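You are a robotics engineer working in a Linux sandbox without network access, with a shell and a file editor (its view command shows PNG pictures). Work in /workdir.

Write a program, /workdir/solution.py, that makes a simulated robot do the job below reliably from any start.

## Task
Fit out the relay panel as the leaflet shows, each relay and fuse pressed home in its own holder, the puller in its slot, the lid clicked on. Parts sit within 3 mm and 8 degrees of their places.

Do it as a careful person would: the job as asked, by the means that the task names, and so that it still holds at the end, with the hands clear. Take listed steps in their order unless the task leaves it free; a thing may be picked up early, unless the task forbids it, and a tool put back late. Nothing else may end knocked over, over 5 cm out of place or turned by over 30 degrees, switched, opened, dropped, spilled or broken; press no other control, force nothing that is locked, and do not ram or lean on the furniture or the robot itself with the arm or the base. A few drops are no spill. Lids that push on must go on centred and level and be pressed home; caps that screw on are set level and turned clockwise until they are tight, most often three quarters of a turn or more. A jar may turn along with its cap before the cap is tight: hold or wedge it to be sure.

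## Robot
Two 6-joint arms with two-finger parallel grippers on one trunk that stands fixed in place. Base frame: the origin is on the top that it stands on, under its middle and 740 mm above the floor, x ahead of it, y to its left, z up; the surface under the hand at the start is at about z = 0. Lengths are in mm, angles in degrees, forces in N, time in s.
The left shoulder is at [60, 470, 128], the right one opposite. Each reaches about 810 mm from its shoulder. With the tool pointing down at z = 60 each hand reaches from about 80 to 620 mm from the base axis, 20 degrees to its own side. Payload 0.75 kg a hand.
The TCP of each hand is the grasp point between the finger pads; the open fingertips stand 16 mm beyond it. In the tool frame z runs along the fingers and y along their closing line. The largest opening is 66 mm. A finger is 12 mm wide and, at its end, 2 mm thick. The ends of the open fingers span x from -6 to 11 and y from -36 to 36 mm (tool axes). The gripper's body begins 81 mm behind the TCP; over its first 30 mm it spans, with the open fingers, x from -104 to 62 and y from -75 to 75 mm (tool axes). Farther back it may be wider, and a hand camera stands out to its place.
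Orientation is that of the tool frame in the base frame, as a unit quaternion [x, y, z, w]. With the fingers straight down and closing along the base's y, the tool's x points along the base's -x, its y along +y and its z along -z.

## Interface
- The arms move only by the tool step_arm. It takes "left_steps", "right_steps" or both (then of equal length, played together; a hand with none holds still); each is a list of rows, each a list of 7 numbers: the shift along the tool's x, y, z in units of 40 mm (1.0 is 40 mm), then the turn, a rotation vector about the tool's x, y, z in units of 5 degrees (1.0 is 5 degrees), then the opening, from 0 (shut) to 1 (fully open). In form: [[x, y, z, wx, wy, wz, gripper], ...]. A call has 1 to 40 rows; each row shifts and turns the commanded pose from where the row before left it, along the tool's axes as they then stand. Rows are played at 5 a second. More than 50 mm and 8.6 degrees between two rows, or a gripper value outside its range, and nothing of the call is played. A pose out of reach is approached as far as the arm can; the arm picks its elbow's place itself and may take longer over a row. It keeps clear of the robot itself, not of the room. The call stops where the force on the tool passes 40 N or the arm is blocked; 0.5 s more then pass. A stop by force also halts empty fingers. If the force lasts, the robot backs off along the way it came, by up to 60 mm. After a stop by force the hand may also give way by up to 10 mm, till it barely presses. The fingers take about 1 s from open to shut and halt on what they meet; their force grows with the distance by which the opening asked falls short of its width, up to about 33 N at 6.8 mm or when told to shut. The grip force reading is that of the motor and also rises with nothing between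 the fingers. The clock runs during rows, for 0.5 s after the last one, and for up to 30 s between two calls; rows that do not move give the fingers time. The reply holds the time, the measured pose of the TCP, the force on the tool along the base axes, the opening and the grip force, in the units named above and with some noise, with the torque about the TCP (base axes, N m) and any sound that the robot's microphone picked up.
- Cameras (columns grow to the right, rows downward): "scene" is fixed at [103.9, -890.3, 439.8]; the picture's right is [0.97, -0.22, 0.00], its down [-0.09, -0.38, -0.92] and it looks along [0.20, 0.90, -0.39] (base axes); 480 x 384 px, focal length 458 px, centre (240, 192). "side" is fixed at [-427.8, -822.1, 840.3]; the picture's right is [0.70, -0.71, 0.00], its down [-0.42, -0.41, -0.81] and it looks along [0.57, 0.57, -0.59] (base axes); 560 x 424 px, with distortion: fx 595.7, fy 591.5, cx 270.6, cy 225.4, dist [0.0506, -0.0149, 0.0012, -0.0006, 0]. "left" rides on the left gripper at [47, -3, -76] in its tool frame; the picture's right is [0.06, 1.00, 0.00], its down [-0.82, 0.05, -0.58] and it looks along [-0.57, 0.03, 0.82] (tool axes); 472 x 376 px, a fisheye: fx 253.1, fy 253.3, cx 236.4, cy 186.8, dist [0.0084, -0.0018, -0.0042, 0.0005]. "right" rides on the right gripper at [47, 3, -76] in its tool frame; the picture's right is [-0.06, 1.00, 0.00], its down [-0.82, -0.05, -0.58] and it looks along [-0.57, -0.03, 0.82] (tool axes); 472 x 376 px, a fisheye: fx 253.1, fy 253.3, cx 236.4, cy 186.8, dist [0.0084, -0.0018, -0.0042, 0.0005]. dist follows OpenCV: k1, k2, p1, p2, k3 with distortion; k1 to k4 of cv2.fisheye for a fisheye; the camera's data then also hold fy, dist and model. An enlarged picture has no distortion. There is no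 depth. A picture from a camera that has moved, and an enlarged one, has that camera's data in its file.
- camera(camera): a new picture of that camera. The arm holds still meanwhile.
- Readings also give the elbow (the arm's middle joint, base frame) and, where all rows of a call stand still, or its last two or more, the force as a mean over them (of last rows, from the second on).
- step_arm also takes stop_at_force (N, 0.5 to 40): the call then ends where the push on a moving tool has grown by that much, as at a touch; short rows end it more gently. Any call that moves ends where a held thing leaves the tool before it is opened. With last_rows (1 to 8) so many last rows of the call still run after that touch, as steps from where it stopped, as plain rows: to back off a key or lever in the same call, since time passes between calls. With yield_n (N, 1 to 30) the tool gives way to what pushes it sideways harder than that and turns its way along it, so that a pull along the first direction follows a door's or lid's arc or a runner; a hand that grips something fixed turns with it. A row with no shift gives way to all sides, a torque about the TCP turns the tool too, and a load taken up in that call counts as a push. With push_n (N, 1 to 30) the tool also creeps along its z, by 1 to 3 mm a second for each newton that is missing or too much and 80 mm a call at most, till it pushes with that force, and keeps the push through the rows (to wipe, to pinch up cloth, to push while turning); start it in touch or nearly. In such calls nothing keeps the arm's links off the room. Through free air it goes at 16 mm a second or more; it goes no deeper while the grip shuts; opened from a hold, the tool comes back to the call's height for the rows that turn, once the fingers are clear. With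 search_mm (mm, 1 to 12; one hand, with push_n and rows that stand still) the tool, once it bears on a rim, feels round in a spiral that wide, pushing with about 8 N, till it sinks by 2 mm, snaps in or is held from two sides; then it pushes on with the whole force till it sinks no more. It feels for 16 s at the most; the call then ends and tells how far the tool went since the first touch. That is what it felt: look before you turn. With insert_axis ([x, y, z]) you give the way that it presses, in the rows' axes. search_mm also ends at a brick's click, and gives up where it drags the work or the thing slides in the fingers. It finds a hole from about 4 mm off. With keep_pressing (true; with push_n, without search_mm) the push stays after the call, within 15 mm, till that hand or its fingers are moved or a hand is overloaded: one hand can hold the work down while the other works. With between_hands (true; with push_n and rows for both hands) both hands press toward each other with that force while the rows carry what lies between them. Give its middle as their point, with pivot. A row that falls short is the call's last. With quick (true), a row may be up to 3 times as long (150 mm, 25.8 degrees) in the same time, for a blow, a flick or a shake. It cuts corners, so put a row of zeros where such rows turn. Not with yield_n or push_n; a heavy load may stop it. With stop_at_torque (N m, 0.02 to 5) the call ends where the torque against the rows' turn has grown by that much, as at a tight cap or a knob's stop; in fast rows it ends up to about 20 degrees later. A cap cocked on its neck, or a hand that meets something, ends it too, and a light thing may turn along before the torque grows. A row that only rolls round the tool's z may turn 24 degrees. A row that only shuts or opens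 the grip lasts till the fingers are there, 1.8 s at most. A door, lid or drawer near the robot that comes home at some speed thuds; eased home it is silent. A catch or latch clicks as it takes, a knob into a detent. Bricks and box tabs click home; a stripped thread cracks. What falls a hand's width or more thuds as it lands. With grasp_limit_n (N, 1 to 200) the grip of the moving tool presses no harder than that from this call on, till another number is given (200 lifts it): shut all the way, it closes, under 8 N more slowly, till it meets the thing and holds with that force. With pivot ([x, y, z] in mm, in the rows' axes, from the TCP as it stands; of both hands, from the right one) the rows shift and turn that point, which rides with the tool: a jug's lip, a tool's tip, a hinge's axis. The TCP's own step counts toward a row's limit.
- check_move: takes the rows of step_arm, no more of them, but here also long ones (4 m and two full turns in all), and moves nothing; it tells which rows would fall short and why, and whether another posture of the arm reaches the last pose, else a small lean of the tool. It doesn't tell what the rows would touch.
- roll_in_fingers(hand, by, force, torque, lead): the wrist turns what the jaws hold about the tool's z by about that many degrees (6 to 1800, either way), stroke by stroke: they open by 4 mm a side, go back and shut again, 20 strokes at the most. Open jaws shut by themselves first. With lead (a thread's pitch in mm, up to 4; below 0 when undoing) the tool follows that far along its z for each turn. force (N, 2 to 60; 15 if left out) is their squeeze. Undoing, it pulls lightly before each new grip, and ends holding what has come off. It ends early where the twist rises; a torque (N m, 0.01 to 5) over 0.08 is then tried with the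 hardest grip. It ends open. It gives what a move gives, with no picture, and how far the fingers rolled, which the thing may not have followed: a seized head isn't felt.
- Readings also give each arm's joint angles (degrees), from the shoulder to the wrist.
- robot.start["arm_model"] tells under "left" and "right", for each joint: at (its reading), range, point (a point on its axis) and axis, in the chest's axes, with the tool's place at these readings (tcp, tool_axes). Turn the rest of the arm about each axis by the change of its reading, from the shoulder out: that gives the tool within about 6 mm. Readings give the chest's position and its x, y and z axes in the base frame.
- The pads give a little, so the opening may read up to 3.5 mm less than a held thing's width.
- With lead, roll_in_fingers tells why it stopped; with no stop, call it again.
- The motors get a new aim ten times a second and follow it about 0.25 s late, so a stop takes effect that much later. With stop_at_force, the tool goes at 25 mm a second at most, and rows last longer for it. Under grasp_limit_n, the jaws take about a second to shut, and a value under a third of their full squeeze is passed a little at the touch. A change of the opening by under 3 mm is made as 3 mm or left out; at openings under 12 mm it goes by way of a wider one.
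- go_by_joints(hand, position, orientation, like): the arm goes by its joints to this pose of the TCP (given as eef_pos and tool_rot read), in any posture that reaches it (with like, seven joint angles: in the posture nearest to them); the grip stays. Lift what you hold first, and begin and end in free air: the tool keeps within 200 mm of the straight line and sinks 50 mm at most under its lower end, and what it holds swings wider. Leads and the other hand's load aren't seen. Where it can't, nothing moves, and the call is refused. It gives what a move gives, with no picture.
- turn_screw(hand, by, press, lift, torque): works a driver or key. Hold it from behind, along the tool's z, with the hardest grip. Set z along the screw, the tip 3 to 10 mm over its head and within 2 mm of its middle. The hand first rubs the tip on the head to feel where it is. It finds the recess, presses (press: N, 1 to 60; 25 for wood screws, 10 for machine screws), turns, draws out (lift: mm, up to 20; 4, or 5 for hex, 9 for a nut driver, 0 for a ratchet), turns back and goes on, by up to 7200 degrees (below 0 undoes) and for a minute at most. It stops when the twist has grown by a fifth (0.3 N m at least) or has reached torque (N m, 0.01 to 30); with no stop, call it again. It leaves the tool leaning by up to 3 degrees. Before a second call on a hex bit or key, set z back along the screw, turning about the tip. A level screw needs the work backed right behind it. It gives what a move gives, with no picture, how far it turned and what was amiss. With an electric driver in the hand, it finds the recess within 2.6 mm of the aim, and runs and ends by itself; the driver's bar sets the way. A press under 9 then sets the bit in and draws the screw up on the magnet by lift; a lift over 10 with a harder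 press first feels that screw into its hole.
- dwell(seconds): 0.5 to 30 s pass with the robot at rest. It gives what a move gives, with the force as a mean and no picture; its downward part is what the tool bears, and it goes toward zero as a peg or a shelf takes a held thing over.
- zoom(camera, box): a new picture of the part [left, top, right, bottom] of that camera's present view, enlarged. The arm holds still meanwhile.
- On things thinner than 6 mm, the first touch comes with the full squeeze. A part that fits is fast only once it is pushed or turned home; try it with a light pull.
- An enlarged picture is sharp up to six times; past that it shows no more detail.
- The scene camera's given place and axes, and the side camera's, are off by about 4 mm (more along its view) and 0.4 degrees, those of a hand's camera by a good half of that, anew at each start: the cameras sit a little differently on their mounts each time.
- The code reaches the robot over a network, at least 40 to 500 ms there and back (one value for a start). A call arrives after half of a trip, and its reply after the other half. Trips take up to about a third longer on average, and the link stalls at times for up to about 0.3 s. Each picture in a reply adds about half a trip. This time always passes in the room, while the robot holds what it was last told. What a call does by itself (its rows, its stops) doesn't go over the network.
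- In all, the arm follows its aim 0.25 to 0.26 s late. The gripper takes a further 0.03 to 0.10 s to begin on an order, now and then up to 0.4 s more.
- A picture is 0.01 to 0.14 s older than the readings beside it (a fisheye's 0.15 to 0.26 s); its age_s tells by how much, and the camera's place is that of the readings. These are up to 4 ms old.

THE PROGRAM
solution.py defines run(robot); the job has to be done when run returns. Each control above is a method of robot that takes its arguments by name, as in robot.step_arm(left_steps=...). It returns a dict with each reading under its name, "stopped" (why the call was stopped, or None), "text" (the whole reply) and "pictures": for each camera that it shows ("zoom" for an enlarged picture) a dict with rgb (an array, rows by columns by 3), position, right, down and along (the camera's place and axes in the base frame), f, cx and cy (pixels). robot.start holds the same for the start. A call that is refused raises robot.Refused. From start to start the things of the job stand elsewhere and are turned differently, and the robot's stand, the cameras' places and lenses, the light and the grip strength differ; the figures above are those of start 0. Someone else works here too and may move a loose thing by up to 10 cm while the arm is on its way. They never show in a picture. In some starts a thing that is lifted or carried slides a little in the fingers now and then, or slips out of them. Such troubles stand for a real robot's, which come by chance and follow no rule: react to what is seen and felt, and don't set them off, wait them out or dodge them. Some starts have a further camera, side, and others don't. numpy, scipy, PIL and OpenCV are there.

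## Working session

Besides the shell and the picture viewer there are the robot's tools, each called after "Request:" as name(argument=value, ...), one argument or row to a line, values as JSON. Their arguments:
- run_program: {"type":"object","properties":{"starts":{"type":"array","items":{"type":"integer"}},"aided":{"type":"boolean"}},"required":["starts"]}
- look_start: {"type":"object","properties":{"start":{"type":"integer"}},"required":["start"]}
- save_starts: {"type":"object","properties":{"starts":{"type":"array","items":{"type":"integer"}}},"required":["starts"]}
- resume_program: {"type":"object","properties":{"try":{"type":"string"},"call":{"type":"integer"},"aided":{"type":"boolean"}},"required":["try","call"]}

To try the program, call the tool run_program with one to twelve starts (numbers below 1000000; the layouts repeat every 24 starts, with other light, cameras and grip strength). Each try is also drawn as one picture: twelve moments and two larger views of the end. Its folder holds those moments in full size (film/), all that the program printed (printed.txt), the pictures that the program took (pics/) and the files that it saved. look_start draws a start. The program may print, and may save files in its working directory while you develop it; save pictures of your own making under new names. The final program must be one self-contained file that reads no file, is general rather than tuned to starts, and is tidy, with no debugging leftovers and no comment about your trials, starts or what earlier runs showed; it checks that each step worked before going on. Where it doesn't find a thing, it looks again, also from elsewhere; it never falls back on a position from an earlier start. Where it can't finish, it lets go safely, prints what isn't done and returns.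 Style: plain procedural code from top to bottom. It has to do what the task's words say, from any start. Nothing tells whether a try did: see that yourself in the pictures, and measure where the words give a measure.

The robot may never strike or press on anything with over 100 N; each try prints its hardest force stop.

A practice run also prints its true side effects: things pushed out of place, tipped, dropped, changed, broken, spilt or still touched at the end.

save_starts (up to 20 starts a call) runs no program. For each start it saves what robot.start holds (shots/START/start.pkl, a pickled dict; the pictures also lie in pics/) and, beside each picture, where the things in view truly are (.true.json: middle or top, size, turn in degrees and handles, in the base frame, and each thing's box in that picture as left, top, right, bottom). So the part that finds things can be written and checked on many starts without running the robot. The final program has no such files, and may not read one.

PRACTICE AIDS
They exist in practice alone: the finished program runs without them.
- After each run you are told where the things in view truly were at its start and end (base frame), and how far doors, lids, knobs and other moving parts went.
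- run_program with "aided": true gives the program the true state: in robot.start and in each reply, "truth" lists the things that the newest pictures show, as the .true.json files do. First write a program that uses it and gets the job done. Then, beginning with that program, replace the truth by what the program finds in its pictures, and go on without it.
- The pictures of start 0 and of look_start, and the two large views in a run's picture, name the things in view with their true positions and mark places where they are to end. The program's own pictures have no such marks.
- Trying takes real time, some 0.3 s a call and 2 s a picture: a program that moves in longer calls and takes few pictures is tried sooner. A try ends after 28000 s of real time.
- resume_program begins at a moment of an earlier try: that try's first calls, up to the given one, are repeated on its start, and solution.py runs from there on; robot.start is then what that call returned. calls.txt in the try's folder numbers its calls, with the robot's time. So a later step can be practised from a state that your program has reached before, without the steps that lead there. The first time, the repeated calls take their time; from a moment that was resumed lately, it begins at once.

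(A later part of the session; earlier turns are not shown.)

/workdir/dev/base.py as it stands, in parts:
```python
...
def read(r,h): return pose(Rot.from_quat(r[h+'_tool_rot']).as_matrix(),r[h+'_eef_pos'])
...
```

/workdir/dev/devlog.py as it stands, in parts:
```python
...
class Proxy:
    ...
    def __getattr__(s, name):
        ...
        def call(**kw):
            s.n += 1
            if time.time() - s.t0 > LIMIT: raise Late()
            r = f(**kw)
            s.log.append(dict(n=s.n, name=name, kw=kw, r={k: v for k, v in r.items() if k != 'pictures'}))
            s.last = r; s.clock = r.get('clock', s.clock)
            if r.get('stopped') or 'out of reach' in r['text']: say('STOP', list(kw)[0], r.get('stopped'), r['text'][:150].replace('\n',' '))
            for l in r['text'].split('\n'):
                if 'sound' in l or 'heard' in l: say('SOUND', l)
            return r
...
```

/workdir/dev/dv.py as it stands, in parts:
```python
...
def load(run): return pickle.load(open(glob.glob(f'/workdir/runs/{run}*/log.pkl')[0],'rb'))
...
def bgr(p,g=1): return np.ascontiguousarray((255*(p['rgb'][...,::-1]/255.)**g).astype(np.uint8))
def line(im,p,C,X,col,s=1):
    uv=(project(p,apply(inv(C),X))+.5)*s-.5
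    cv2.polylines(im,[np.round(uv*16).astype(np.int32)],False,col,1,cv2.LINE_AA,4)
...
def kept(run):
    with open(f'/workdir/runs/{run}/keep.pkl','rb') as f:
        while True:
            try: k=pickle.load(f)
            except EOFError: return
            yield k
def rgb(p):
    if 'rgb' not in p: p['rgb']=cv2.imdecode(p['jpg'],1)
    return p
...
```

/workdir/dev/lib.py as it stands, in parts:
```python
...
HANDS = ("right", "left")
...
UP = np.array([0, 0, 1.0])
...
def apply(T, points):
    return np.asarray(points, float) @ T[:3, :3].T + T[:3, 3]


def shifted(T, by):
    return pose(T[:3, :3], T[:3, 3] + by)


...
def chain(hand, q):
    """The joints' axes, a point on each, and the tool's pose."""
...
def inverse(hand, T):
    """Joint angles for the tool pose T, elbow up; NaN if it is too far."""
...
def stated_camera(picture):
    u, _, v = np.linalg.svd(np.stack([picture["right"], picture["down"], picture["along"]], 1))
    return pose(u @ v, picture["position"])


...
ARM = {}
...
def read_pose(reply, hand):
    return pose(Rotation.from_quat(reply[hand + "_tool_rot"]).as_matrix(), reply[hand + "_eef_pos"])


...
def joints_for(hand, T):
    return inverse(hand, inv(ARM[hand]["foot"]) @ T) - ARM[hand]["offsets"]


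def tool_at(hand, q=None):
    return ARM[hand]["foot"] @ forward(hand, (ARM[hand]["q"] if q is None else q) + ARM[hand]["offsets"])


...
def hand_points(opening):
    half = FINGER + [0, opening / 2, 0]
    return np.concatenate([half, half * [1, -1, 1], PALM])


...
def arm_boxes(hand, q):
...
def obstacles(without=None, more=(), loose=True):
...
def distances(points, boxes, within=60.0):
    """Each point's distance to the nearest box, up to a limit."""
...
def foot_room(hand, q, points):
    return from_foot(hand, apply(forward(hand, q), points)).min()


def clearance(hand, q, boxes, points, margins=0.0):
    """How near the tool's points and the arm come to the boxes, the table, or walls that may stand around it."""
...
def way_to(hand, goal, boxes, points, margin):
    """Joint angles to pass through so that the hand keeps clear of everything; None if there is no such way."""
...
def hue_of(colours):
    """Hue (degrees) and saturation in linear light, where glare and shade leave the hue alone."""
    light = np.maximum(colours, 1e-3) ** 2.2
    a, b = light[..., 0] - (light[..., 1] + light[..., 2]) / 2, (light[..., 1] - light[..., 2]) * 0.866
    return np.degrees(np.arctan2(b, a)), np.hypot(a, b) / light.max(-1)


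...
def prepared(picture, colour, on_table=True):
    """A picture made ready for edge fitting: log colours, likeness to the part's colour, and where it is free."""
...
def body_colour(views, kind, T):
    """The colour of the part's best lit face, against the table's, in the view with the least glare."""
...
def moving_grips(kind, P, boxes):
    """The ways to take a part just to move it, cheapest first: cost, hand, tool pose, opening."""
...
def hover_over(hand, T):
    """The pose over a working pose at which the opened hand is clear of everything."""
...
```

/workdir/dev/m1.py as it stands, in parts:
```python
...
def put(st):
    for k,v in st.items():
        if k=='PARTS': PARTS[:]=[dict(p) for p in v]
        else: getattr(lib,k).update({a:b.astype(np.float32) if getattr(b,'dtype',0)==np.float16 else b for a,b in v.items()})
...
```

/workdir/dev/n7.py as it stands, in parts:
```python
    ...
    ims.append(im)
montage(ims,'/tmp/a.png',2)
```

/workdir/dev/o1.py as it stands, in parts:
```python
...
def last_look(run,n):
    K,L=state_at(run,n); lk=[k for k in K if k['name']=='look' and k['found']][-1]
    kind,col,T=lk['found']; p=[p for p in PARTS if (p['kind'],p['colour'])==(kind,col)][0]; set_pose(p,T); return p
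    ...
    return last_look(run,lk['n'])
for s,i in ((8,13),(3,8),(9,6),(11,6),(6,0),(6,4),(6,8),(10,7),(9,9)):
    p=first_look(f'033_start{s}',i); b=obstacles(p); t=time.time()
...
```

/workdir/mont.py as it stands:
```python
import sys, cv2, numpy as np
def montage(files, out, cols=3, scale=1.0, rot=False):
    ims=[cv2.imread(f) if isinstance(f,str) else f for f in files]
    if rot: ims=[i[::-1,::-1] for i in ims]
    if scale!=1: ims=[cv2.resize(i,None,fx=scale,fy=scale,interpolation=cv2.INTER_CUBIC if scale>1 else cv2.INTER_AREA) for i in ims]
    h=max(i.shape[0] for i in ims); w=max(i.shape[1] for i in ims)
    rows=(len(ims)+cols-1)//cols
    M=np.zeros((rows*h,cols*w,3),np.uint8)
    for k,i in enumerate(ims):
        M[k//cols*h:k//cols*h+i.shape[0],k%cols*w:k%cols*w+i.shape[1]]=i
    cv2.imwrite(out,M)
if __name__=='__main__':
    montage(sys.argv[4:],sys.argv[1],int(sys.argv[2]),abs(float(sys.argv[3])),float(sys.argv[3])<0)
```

```bash
cd /workdir/dev; cat > why.py <<'EOF'
import sys,re,glob
# every direct or move attempt that did not end normally
for d in sorted(glob.glob(f'/workdir/runs/{sys.argv[1]}_start*'),key=lambda s:int(s.split('start')[1])):
    L=[re.sub(r'\s+',' ',l.strip()) for l in open(d+'/trace.txt')]; s=d.split('start')[1]; idx=None
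    for i,l in enumerate(L):
        w=l.split()[1] if len(l.split())>1 else ''
        if w=='=====': idx=l.split()[2]
        if w=='see': seen=l[l.index('['):]
        if w in('direct','move'):
            seq=[]
            for m in L[i+1:]:
                v=m.split()[1] if len(m.split())>1 else ''
                if v in('see','upright','=====','direct','move','SURVEY'): break
                seq.append((v,m))
            names=[v for v,_ in seq]
            if w=='direct' and 'work' not in names or w=='move' and not any(v=='take' and 'True' in m for v,m in seq):
                if s=='32' and idx=='0': continue
                print(s,idx,l.split('/')[0],' '.join(l.split()[1:5]),seen,'|',' | '.join(' '.join(m.split()[1:])[:75] for v,m in seq if v not in('width',) and not(v=='there' and len(seq)>1) and not(v=='take' and 'True' in m)))
EOF
python3 why.py 036
```

```text
13 14 1256 direct left 3.11 46 [256.5 517. 2.7] | inspect True 0.83 [ 0.1 0.5 -0.1 3.5 -0. -0. ] [ 0.1 -0.4 -0.1]
14 15 1343 direct left 1.21 52 [382.7 377.2 2.3] | there 0.00 [0. 0. 0.]
15 0 71 move right 4.09 1.24 [ 100.2 -115.2 13. ] | there 0.04 [ 0. 0. -0.]
15 4 429 direct right 0.46 52 [ 450.3 -384.3 7.5] | there 0.00 [-0. -0. 0.]
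15 10 915 direct left 1.50 52 [378.1 432.9 0.9] | there 0.00 [-0. 0. 0.]
15 11 989 direct left 1.76 52 [390.4 431.2 1.1] | 
15 11 993 direct left 1.77 52 [390.3 431.2 1.2] | 
15 11 1100 direct left 2.33 57 [402.5 443.7 0.6] | there 0.00 [-0. -0. 0.]
15 15 1406 direct left 1.92 52 [425.3 456.4 0.6] | there 0.00 [0. 0. 0.]
25 7 685 move right 5.87 0.79 [ 458.2 -146.4 4.2] | there 0.05 [-0. 0. -0.]
25 10 1053 direct left 1.35 46 [400.8 419.2 2.6] | there 0.00 [0. 0. 0.]
25 12 1214 direct left 1.09 52 [401. 384. 2.5] | there 0.00 [ 0. -0. 0.]
25 14 1365 direct left 1.79 46 [414.8 382.8 2.8] | inspect True 0.84 [-0.1 0.2 0.1 2.6 -0. 0. ] [ 0.3 -0.1 -0.1]
25 14 1394 direct left 1.14 52 [449.8 383.7 2.1] | there 0.00 [0. 0. 0.]
25 14 1420 direct left 1.12 52 [449.9 383.5 2. ] | there 0.00 [0. 0. 0.]
25 14 1426 direct left 1.58 46 [450.4 383.4 1.7] | 
25 15 1517 direct left 1.53 52 [413.1 384.9 1.5] | there 0.00 [-0. 0. -0.]
25 17 1658 direct left 1.20 52 [437.5 394.6 2.2] | there 0.00 [ 0. -0. 0.]
27 2 235 direct right 0.54 52 [ 413.9 -383.9 14.2] | there 0.00 [0. 0. 0.]
27 7 618 direct left 1.94 52 [401.2 430.7 3.8] | there 0.00 [ 0. 0. -0.]
30 4 386 move right 8.57 5.37 [92. 46.8 7.5] | STOP right_steps None clock: 637.0 left_eef_pos: [289.7, 446.1, 250.3] left | take right False [-1.7 1.8 25.4] 45.20
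30 8 782 move left 8.99 0.87 [119.7 127.9 3.8] | there 0.03 [-0. -0. 0.]
30 8 871 direct left 2.73 63 [268.1 332.7 22.1] | there 0.32 [-0.1 0.2 0.6]
32 2 273 direct right 0.54 52 [ 412.7 -395.2 12.8] | there 0.16 [ 0. -0. 0.]
32 4 497 direct right 0.47 52 [ 462.8 -383.7 7.4] | there 0.00 [ 0. -0. 0.]
33 0 95 direct left 0.57 52 [438.8 456.3 12.7] | there 0.00 [0. 0. 0.]
33 9 956 direct left 2.24 46 [192.3 403.7 2.9] | there 0.00 [0. 0. 0.]
33 10 1049 direct left 1.58 52 [437.5 480. 1.7] | there 0.00 [-0. 0. 0.]
33 10 1139 direct left 2.72 46 [425.6 455.7 2.7] | inspect False 0.89 [ 0. 3.3 3.8 8.2 -0. -0. ] [-0.5 0.3 0.1]
33 10 1168 direct left 1.90 52 [431. 466.5 1.6] | inspect False 0.82 [ 0. -3.8 -0.2 9.6 0. 0. ] [-0.2 0.1 0.1]
33 10 1194 direct left 1.59 46 [380.7 480. 2.3] | there 0.00 [0. 0. 0.]
33 10 1200 move left 4.63 1.66 [380.8 480.1 1.8] | 
33 10 1204 direct left 2.65 46 [380.8 480.1 1.9] | inspect False 0.81 [ 0. 0.8 -0. 7.4 -0. -0. ] [-0.6 0.1 -0.2]
33 10 1233 direct left 1.89 52 [424.9 443.7 2.4] | 
33 11 1354 direct left 1.32 52 [437.4 456. 2.3] | 
33 11 1358 direct left 1.32 52 [437.2 455.9 2.4] | 
33 11 1383 direct left 2.21 52 [426.5 479.8 1.4] | there 0.00 [0. 0. 0.]
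33 13 1594 direct left 1.83 52 [414.9 467.1 2.7] | 
33 13 1598 direct left 1.83 52 [414.7 467.2 2.9] | 
33 14 1765 direct left 1.69 52 [426. 480.5 1.7] | there 0.00 [-0. 0. 0.]
33 15 1855 direct left 1.53 52 [438. 456.3 2.1] | 
33 15 1859 direct left 1.52 52 [438.2 456.3 2.4] | 
33 None 2208 direct left 0.16 0 [461. 479.9 2.2] | STOP left_steps stopped in row 6 (left hand): the held thing left the tool; | SOUND heard: thud | LOST lid
35 1 139 direct right 0.70 52 [ 386.5 -403.5 12.7] | there 0.02 [-0. -0. 0.]
35 4 407 direct right 0.82 52 [ 412.6 -383.9 7.3] | there 0.16 [ 0. -0.1 -0.1]
```

```bash
cd /workdir/dev; cat lg.py; python3 lg.py 036_start33 1148 1156 | cut -c1-260; python3 lg.py 036_start33 1064 1071 | cut -c1-260; python3 lg.py 036_start32 71 78 | cut -c1-300
```

```text
import sys,pickle,numpy as np
from scipy.spatial.transform import Rotation
np.set_printoptions(precision=1,suppress=True,linewidth=200)
L=pickle.load(open(f'/workdir/runs/{sys.argv[1]}/log.pkl','rb'))['log']
for a,b in zip(sys.argv[2::2],sys.argv[3::2]):
  prev=None
  for e in L[int(a)-2:int(b)]:
    r=e['r']; k=[k for k in e['kw'] if k.endswith('steps')]
    if not k or e['name']!='step_arm': print(e['n'],e['name']); continue
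    h=k[0][:-6]; R=Rotation.from_quat(r[h+'_tool_rot']).as_matrix(); p=np.array(r[h+'_eef_pos'])+R@[3.2,0,12.5]; rows=np.array(e['kw'][k[0]])
    d=R@(rows[:,:3].sum(0)*40+np.cross(np.radians(rows[:,3:6].sum(0)*5),[3.2,0,12.5]))
    if prev is not None: print(e['n'],h[0],len(rows),'cmd',d,'got',p-prev,'F',np.array(r[h+'_contact_force']).round(),r[h+'_grip_width'])
    prev=p
  print(p,r.get(h+'_joint angles'))
1148 l 1 cmd [-0.2  0.3 -2.5] got [ 0.2  0.  -3. ] F [ 1. -1.  3.] 29.0
1149 l 1 cmd [0. 0. 0.] got [-0.4 -0.9 -0.2] F [-0. -1.  4.] 18.0
1150 l 7 cmd [ 6.6 -0.7 67.9] got [-2.   3.  58.3] F [-1. -0. -4.] 18.0
1151 l 26 cmd [-318.5 -188.6  136.8] got [-165.3 -326.9   21. ] F [ 0. -2.  2.] 18.0
1152 l 6 cmd [  1.    0.2 -25.5] got [  0.8  -0.8 -25.7] F [ 2. -0.  1.] 18.0
1153 zoom
1154 l 5 cmd [ 1.7 -4.6 37.8] got [-0.5  0.3 25.3] F [-1.  0. -4.] 18.0
1155 l 25 cmd [ -61.3  371.1 -142.5] got [173.1 330.3 -45.9] F [ 1. -0.  2.] 18.0
1156 l 4 cmd [  0.7  -4.  -26.7] got [  1.1  -1.3 -28.7] F [-1.  1.  0.] 18.0
[431.  465.4  12.5] [-10.2, 3.7, 0.0, 140.4, 84.5, 19.8, -110.7]
1064 l 1 cmd [-0.1 -0.8 -0.9] got [-0.4 -0.1 -0.9] F [1. 1. 3.] 29.0
1065 l 1 cmd [0. 0. 0.] got [-0.9 -1.7  0. ] F [0. 2. 3.] 18.0
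1066 l 10 cmd [  6.7  -4.  117.8] got [ -0.1  -2.5 106.4] F [-1. -0. -3.] 18.0
1067 l 26 cmd [ 108.7 -257.5   11. ] got [-181.6 -335.8  -28.1] F [1. 0. 2.] 18.0
1068 l 6 cmd [  0.4  -0.8 -25.9] got [  0.3  -2.5 -25.2] F [ 0. -0.  3.] 18.0
1069 r 22 cmd [-504.6  305.1  -49.4] got [ 35.2 -63.2  37.3] F [-4. -7. -1.] 66.1
1070 zoom
1071 zoom
[291.   78.9 100.7] None
71 zoom
72 r 1 cmd [0. 0. 0.] got [-0.1  0.1  0.3] F [-0. -1. -2.] 38.1
73 check_move
74 check_move
75 check_move
76 check_move
77 check_move
78 r 12 cmd [ 43.8 -49.5  -8.1] got [ 17.2 -64.   20.7] F [-0.  2.  2.] 66.0
[  49.3 -306.9  132.7] [55.1, -14.7, 0.0, 135.2, 28.5, 95.0, 28.1]
```

```bash
cd /workdir/dev; cat > o2.py <<'EOF'
from dv import *
import re
for d in sorted(glob.glob('/workdir/runs/03[36]_start*')):
    run=d.split('/')[-1]; L=None
    for l in open(d+'/trace.txt'):
        if 'inspect False' in l:
            n=int(l.split('/')[0]); L=L or pickle.load(open(d+'/log.pkl','rb'))['log']
            r=[e['r'] for e in L if e['n']<=n and 'left_eef_pos' in e['r']][-1]
            h=min(HANDS,key=lambda h:abs(r[h+'_eef_pos'][1])); T=read_pose(r,h)
            print(run,n,h,T[:3,3].round(),'wrist toward',np.degrees(np.arctan2(*-T[1::-1,2])).round(),'tilt',np.degrees(np.arccos(-T[2,2])).round(),'camera side z',T[2,0].round(2),np.degrees(inverse(h,T)).round(),l.split()[3:11])
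EOF
python3 o2.py
```

```text
036_start25 1740 left [292. -23.  84.] wrist toward 7.0 tilt 2.0 camera side z -0.0 [ 64.  43.  51.   2.  86. -24.] ['0.72', '[-0.1', '-0.3', '-0.', '0.', '-0.2', '-0.', ']']
036_start33 1153 left [258. 125.  69.] wrist toward -88.0 tilt 44.0 camera side z 0.69 [ 67.  41.  69. -15. 111. -24.] ['0.89', '[', '0.', '3.3', '3.8', '8.2', '-0.', '-0.']
036_start33 1182 left [259. 127.  72.] wrist toward -89.0 tilt 38.0 camera side z 0.62 [ 67.  37.  74. -14. 105. -23.] ['0.82', '[', '0.', '-3.8', '-0.2', '9.6', '0.', '0.']
036_start33 1217 left [257. 126.  71.] wrist toward -88.0 tilt 44.0 camera side z 0.7 [ 68.  41.  69. -16. 112. -24.] ['0.81', '[', '0.', '0.8', '-0.', '7.4', '-0.', '-0.']
```

```bash
cd /workdir/dev; cat > o3.py <<'EOF'
from dv import *
exec(open('o1.py').read().split('for s,i in')[0])
p=last_look('036_start32',77); b=obstacles(p); P=p['pose']
for c,h,T,o in moving_grips('cube',P,b)[:8]:
    ARM[h]['grip']=o/66; H=hover_over(h,T); pts=hand_points(o); g=joints_for(h,H)
    print(round(c,1),h,o,'tilt',np.degrees(np.arccos(-T[2,2])).round(),np.degrees(joints_for(h,T)).round(),'foot',foot_room(h,joints_for(h,T),pts).round(1),'hover',(H-T)[2,3],np.degrees(g).round(),'clear',clearance(h,g,obstacles(),pts).round(1),clearance(h,g,obstacles(),hand_points(66)).round(1),way_to(h,g,obstacles(None,arm_boxes('left',ARM['left']['q'])),pts,22) is not None)
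print(np.degrees(ARM['right']['q']).round(), clearance('right',ARM['right']['q'],obstacles(),pts))
L=pickle.load(open('/workdir/runs/036_start32/log.pkl','rb'))['log']
for e in L[72:77]: print(e['r']['text'][:200].replace('\n',' '))
EOF
python3 o3.py
```

```text
2.1 right 38 tilt 15.0 [  63.  -21.  155.   24.   51. -120.] foot 10.3 hover 110.0 [  63.  -36.  140.   20.   79. -110.] clear -31.4 -31.4 False
2.8 right 38 tilt 15.0 [ 63. -20. 155.  24.  51.  60.] foot 8.6 hover 110.0 [ 63. -35. 141.  20.  79.  69.] clear -30.3 -30.3 False
5.0 right 38 tilt 42.0 [  39.   -2.  151.   40.   66. -156.] foot -1.5 hover 110.0 [  39.  -22.  141.   37.   91. -140.] clear 14.4 14.4 True
5.7 right 38 tilt 56.0 [  32.   10.  147.   42.   73. -166.] foot 0.5 hover 110.0 [  32.  -12.  141.   41.   96. -150.] clear 12.0 12.0 True
[ 69. -16. 134.  31.  76.  94.] 59.75536370539294
right hand would fall short: row 6 (row 6: the arm would meet the robot's body; short by 33.0 mm and 1.0 degrees; no clear posture reaches the last pose from here; it does with the tool turned by [-8.
every row is in reach
every row is in reach
right hand would fall short: row 6 (row 6: the arm would meet the robot's body; short by 19.0 mm and 0.0 degrees; no clear posture reaches the last pose from here; it does with the tool turned by [-10
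right hand would fall short: row 6 (row 6: the arm would meet the robot's body; short by 32.0 mm and 1.0 degrees; no clear posture reaches the last pose from here; it does with the tool turned by [-9.
```

```bash
cd /workdir/dev; cat >> o3.py <<'EOF'
c,h,T,o=moving_grips('cube',P,b)[0]; B=obstacles(); pts=hand_points(o)
for z in (2,15,25,35,45,60,80,110):
    q=joints_for(h,shifted(T,z*UP)); tool=apply(tool_at(h,q),pts); d=distances(tool,b); _,roots,_=chain(h,q); f=np.linspace(roots[2],roots[3],8)
    print(z,clearance(h,q,B,pts).round(1),d.min().round(1),tool[d.argmin()].round(),(distances(f,b,110)-50).round(),foot_room(h,q,pts).round(), f[[0,-1]].round().tolist())
EOF
python3 o3.py | tail -8
```

```text
2 5.0 9.1 [ 116. -391.  118.] [60. 60. 60. 60. 60. 60. 46. 43.] 11.0 [[36.0, -517.0, 429.0], [134.0, -323.0, 222.0]]
15 5.0 9.1 [ 116. -391.  131.] [60. 60. 60. 60. 60. 60. 54. 51.] 12.0 [[30.0, -530.0, 427.0], [134.0, -323.0, 235.0]]
25 8.1 9.1 [ 116. -391.  141.] [60. 60. 60. 60. 60. 60. 60. 58.] 13.0 [[26.0, -538.0, 424.0], [134.0, -323.0, 245.0]]
35 5.1 9.1 [ 116. -391.  151.] [60. 60. 60. 60. 60. 60. 60. 60.] 16.0 [[22.0, -546.0, 422.0], [134.0, -323.0, 255.0]]
45 -1.9 9.1 [ 116. -391.  161.] [60. 60. 60. 60. 60. 60. 60. 60.] 20.0 [[18.0, -553.0, 419.0], [134.0, -323.0, 265.0]]
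60 -11.1 10.2 [ 111. -390.  156.] [60. 60. 60. 60. 60. 60. 60. 60.] 26.0 [[14.0, -562.0, 416.0], [134.0, -323.0, 280.0]]
80 -21.0 11.8 [ 111. -390.  176.] [60. 60. 60. 60. 60. 60. 60. 60.] 34.0 [[9.0, -572.0, 412.0], [134.0, -323.0, 300.0]]
110 -31.4 37.4 [ 111. -390.  206.] [60. 60. 60. 60. 60. 60. 60. 60.] 44.0 [[4.0, -582.0, 407.0], [134.0, -323.0, 330.0]]
```

```bash
cd /workdir/dev; ls /workdir/shots; cat > o4.py <<'EOF'
from dv import *
ims=[]
for s in range(20):
    try: S=pickle.load(open(f'/workdir/shots/{s}/start.pkl','rb'))
    except Exception as e: print(s,e); continue
    p=S['pictures']['scene']; im=cv2.resize(np.ascontiguousarray(p['rgb'][...,::-1]),(320,256),interpolation=cv2.INTER_AREA)
    cv2.putText(im,f"{s} {np.round(p['position']).astype(int).tolist()}",(2,12),0,.45,(0,0,255)); ims.append(im)
montage(ims,'/tmp/a.png',5)
EOF
python3 o4.py
```

```text
0
1
10
11
12
13
14
15
16
17
18
19
2
3
4
5
6
7
8
9
```

View /tmp/a.png

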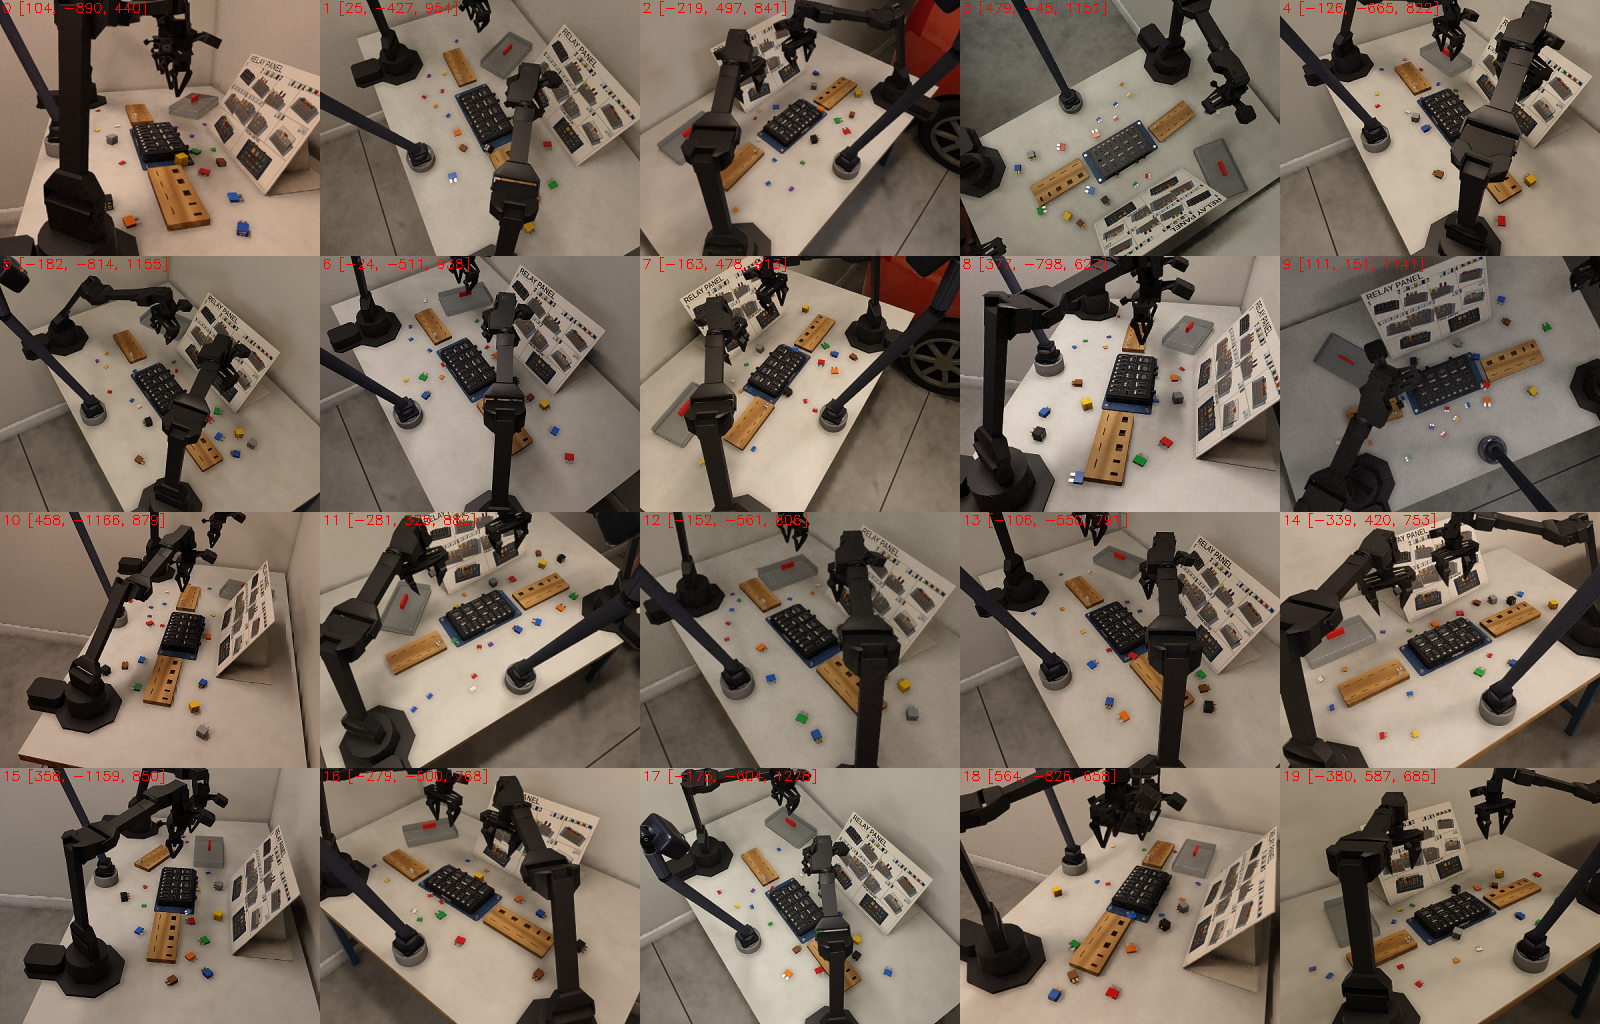

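```bash
cd /workdir/dev; ls /workdir/runs/036_start17/pics | head -20; ls /workdir/runs/036_start17/pics | wc -l; cat > o5.py <<'EOF'
from dv import *
fs=sorted(glob.glob('/workdir/runs/036_start17/pics/*right*.png')+glob.glob('/workdir/runs/036_start17/pics/*right*.jpg'))[:16]
ims=[]
for f in fs:
    im=cv2.imread(f); c=im.reshape(-1,3)[:,::-1]; l=c.mean(1); print(f[-16:],np.median(c[l>np.percentile(l,60)],0),(c.max(1)>=254).mean().round(2)); ims.append(cv2.resize(im,(354,282)))
montage(ims,'/tmp/a.png',4)
k=next(k for k in kept('036_start17') if k['name']=='map'); print([k['st']['ARM'][h]['tint'] for h in HANDS])
EOF
python3 o5.py
```

```text
000_left.json
000_left.png
000_right.json
000_right.png
000_scene.json
000_scene.png
000_side.json
000_side.png
006_right.json
006_right.png
008_right.json
008_right.png
011_right.json
011_right.png
015_right.json
015_right.png
018_right.json
018_right.png
021_right.json
021_right.png
512
cs/000_right.png [255. 254. 236.] 0.28
cs/006_right.png [255. 254. 240.] 0.31
cs/008_right.png [255. 255. 253.] 0.36
cs/011_right.png [255. 254. 244.] 0.34
cs/015_right.png [255. 255. 245.] 0.36
cs/018_right.png [255. 255. 253.] 0.31
cs/021_right.png [255. 254. 251.] 0.28
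cs/023_right.png [255. 255. 254.] 0.41
cs/026_right.png [254. 247. 225.] 0.23
cs/028_right.png [255. 254. 238.] 0.39
cs/031_right.png [255. 255. 253.] 0.36
cs/033_right.png [255. 255. 254.] 0.39
cs/036_right.png [249. 231. 208.] 0.13
cs/038_right.png [255. 254. 231.] 0.36
cs/041_right.png [254. 243. 222.] 0.21
cs/043_right.png [255. 255. 243.] 0.43
[array([1.09, 1.01, 0.9 ], dtype=float32), array([1.08, 1.02, 0.91], dtype=float32)]
```

View /tmp/a.png

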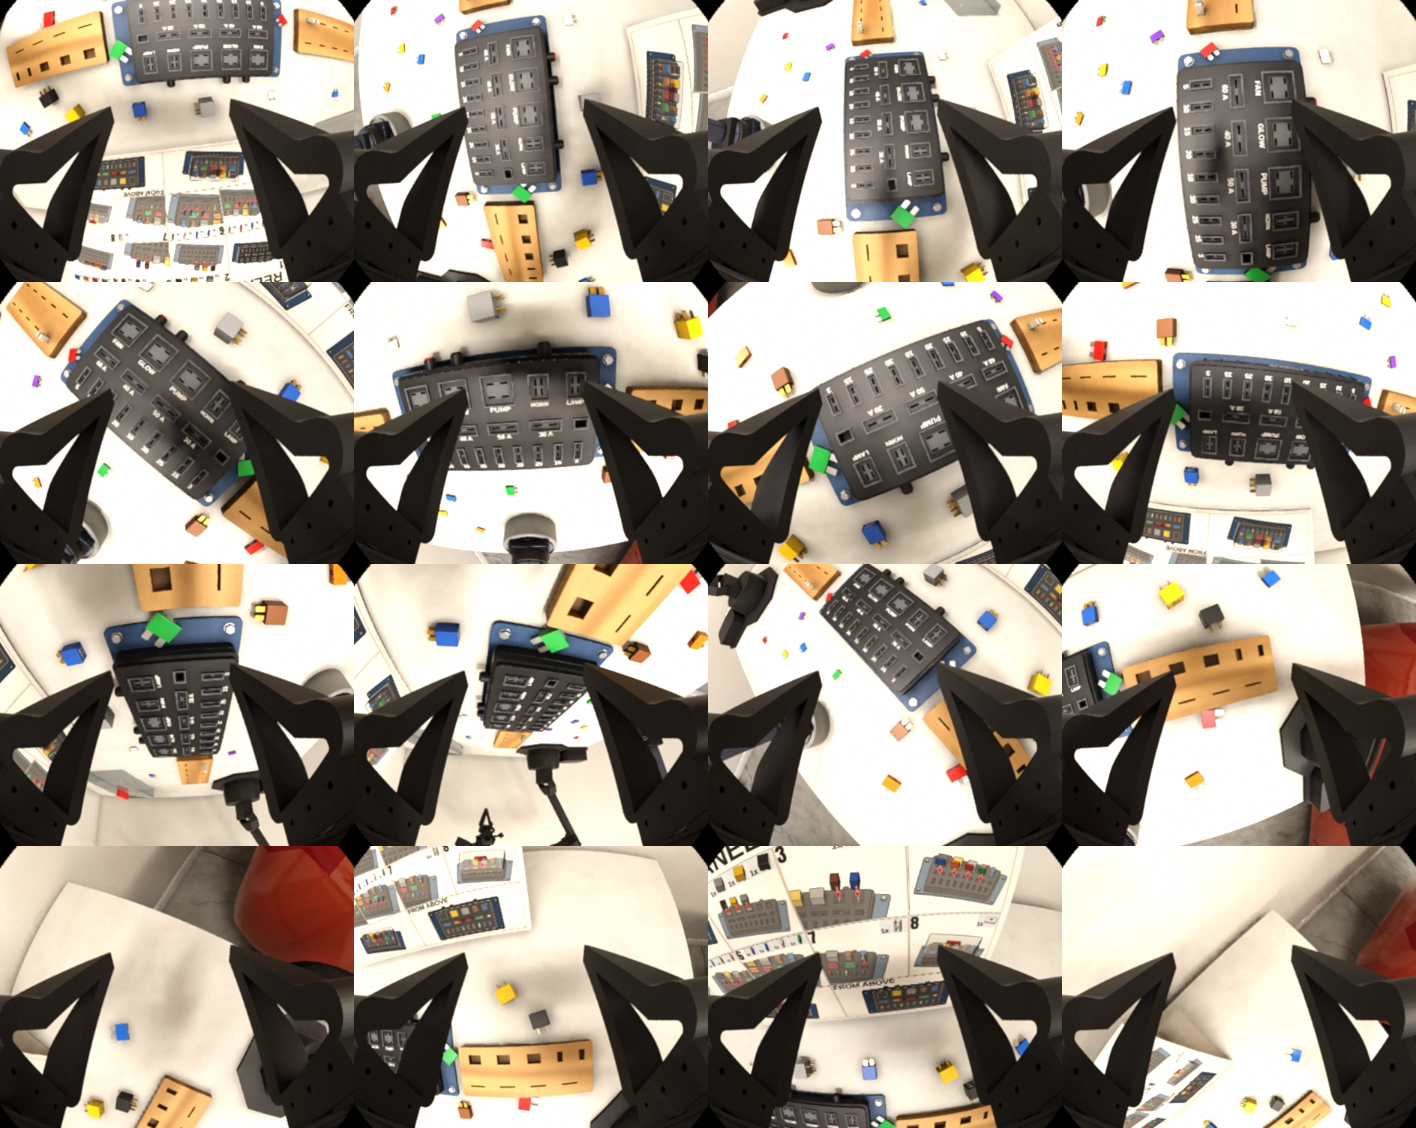

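```bash
cd /workdir/dev; cat > o6.py <<'EOF'
from dv import *
from m1 import put
R=[]
for d in sorted(glob.glob('/workdir/runs/03[36]_start*')):
    run=d.split('/')[-1]
    for k in kept(run):
        if k['name']=='map': put(k['st'])
        if k['name']=='look' and k['found'] and k['found'][0] not in('lid','puller'):
            kind,col,T=k['found']; V=[prepared(rgb(p),col) for p in k['pics']]
            c=body_colour(V,kind,T); h,s=hue_of(c)
            raw=body_colour([dict(v,colours=np.float32(v['picture']['rgb'])) for v in V],kind,T)
            clip=np.mean([(v['picture']['rgb'].max(2)>252).mean() for v in V])
            R.append((run,k['n'],kind,col,float(h),float(s),c,raw,clip))
pickle.dump(R,open('/tmp/cols.pkl','wb'))
EOF
timeout 570 python3 o6.py; cat > o7.py <<'EOF'
import pickle,numpy as np
np.set_printoptions(precision=2,suppress=True,linewidth=200)
R=pickle.load(open('/tmp/cols.pkl','rb'))
for key in sorted({(r[2],r[3]) for r in R}):
    X=[r for r in R if (r[2],r[3])==key]; h=np.array([r[4] for r in X]); 
    print(key,len(X),'hue',np.percentile(h,[0,5,50,95,100]).round(),'sat',np.percentile([r[5] for r in X],[0,5,50,95,100]),'light',np.percentile([r[6].max() for r in X],[0,5,50,95,100]),'rawmax',max(r[7].max() for r in X))
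print([(r[0][4:],r[2],r[3],round(r[4]),r[7].round().tolist()) for r in R if r[7].max()>250 and r[3] in('orange','yellow','red')])
print({r[0]:round(float(np.max([x[8] for x in R if x[0]==r[0]])),2) for r in R})
EOF
python3 o7.py
```

```text
('cube', 'black') 96 hue [-64. -58. -14.  21.  48.] sat [0.05 0.08 0.14 0.32 0.39] light [0.09 0.12 0.18 0.23 0.38] rawmax 65.25098
('cube', 'grey') 44 hue [-135. -125.  -94.   -2.   20.] sat [0.03 0.04 0.07 0.13 0.14] light [0.45 0.61 0.76 0.86 0.96] rawmax 144.15625
('cube', 'yellow') 36 hue [30. 31. 35. 39. 40.] sat [0.85 0.86 0.87 0.87 0.87] light [0.82 0.99 1.15 1.28 1.4 ] rawmax 243.125
('maxi', 'blue') 62 hue [-131. -130. -128. -126. -125.] sat [0.86 0.87 0.92 0.94 0.95] light [0.7  0.86 1.   1.14 1.4 ] rawmax 238.9375
('maxi', 'green') 85 hue [122. 122. 124. 126. 129.] sat [0.63 0.81 0.93 0.96 0.97] light [0.36 0.57 0.75 0.93 1.1 ] rawmax 154.33984
('maxi', 'orange') 98 hue [ 5.  6. 10. 14. 44.] sat [0.68 0.83 0.91 0.95 0.95] light [0.82 0.87 1.12 1.26 1.39] rawmax 254.69531
('maxi', 'red') 48 hue [0. 0. 0. 1. 1.] sat [0.84 0.95 0.99 0.99 0.99] light [0.75 0.83 0.98 1.1  1.33] rawmax 221.21875
('micro', 'blue') 61 hue [-131. -130. -127. -126. -125.] sat [0.74 0.78 0.9  0.92 0.93] light [0.57 0.65 0.87 1.01 1.07] rawmax 177.0
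('micro', 'brown') 39 hue [ 7.  8. 10. 14. 15.] sat [0.67 0.7  0.86 0.89 0.9 ] light [0.42 0.51 0.61 0.69 0.7 ] rawmax 168.90625
('mini', 'blue') 109 hue [-132. -130. -128. -125. -124.] sat [0.65 0.86 0.92 0.95 0.95] light [0.52 0.81 1.02 1.14 2.14] rawmax 215.5957
('mini', 'green') 51 hue [121. 122. 123. 125. 127.] sat [0.84 0.88 0.94 0.97 0.98] light [0.45 0.55 0.7  0.81 0.82] rawmax 158.3418
('mini', 'orange') 48 hue [10. 11. 17. 23. 25.] sat [0.76 0.8  0.88 0.91 0.92] light [0.74 0.86 1.12 1.23 1.35] rawmax 254.52539
('mini', 'purple') 53 hue [-106. -104. -101.  -99.  -97.] sat [0.7  0.78 0.83 0.85 0.87] light [0.74 0.75 0.9  1.   1.11] rawmax 169.70703
('mini', 'red') 116 hue [-1.  0.  0.  1.  1.] sat [0.77 0.87 0.98 1.   1.  ] light [0.56 0.81 1.   1.08 2.15] rawmax 240.97559
('mini', 'white') 52 hue [-170.   30.   40.   87.  169.] sat [0.   0.02 0.1  0.17 0.21] light [0.79 0.93 1.13 1.23 1.3 ] rawmax 233.78125
('mini', 'yellow') 45 hue [33. 36. 40. 46. 54.] sat [0.77 0.83 0.87 0.88 0.89] light [0.95 1.   1.17 1.22 1.29] rawmax 254.0
[('start1', 'mini', 'orange', 22, [254.0, 165.0, 71.0]), ('start4', 'maxi', 'orange', 23, [255.0, 158.0, 56.0]), ('start17', 'mini', 'yellow', 54, [254.0, 229.0, 70.0]), ('start17', 'maxi', 'orange', 44, [255.0, 212.0, 111.0]), ('start17', 'mini', 'orange', 25, [255.0, 172.0, 70.0]), ('start17', 'mini', 'yellow', 46, [250.0, 211.0, 69.0]), ('start17', 'mini', 'orange', 23, [254.0, 164.0, 66.0])]
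{'033_start0': 0.02, '033_start1': 0.17, '033_start10': 0.02, '033_start11': 0.04, '033_start2': 0.01, '033_start3': 0.02, '033_start4': 0.7, '033_start5': 0.01, '033_start6': 0.01, '033_start7': 0.14, '033_start8': 0.02, '033_start9': 0.01, '036_start12': 0.01, '036_start13': 0.02, '036_start14': 0.01, '036_start15': 0.01, '036_start16': 0.01, '036_start17': 0.97, '036_start25': 0.16, '036_start27': 0.03, '036_start30': 0.01, '036_start32': 0.02, '036_start33': 0.01, '036_start35': 0.01}
```

```bash
cd /workdir/dev; cat > o8.py <<'EOF'
from dv import *
ims=[]
for s in (8,18,15,10):
    S=pickle.load(open(f'/workdir/shots/{s}/start.pkl','rb')); p=S['pictures']['scene']; im=cv2.resize(bgr(p,.7),None,fx=1.6,fy=1.6); C=stated_camera(p)
    for y,col in ((600,(0,0,255)),(650,(0,200,0)),(700,(255,0,0))):
        line(im,p,C,np.c_[np.linspace(-900,-100,30),[y]*30,[-740]*30],col,1.6)
    line(im,p,C,np.c_[np.linspace(-100,700,30),[600]*30,[0]*30],(0,0,255),1.6)
    ims.append(im[:560,:760])
montage(ims,'/tmp/a.png',2)
EOF
python3 o8.py
```

```text
(no output)
```

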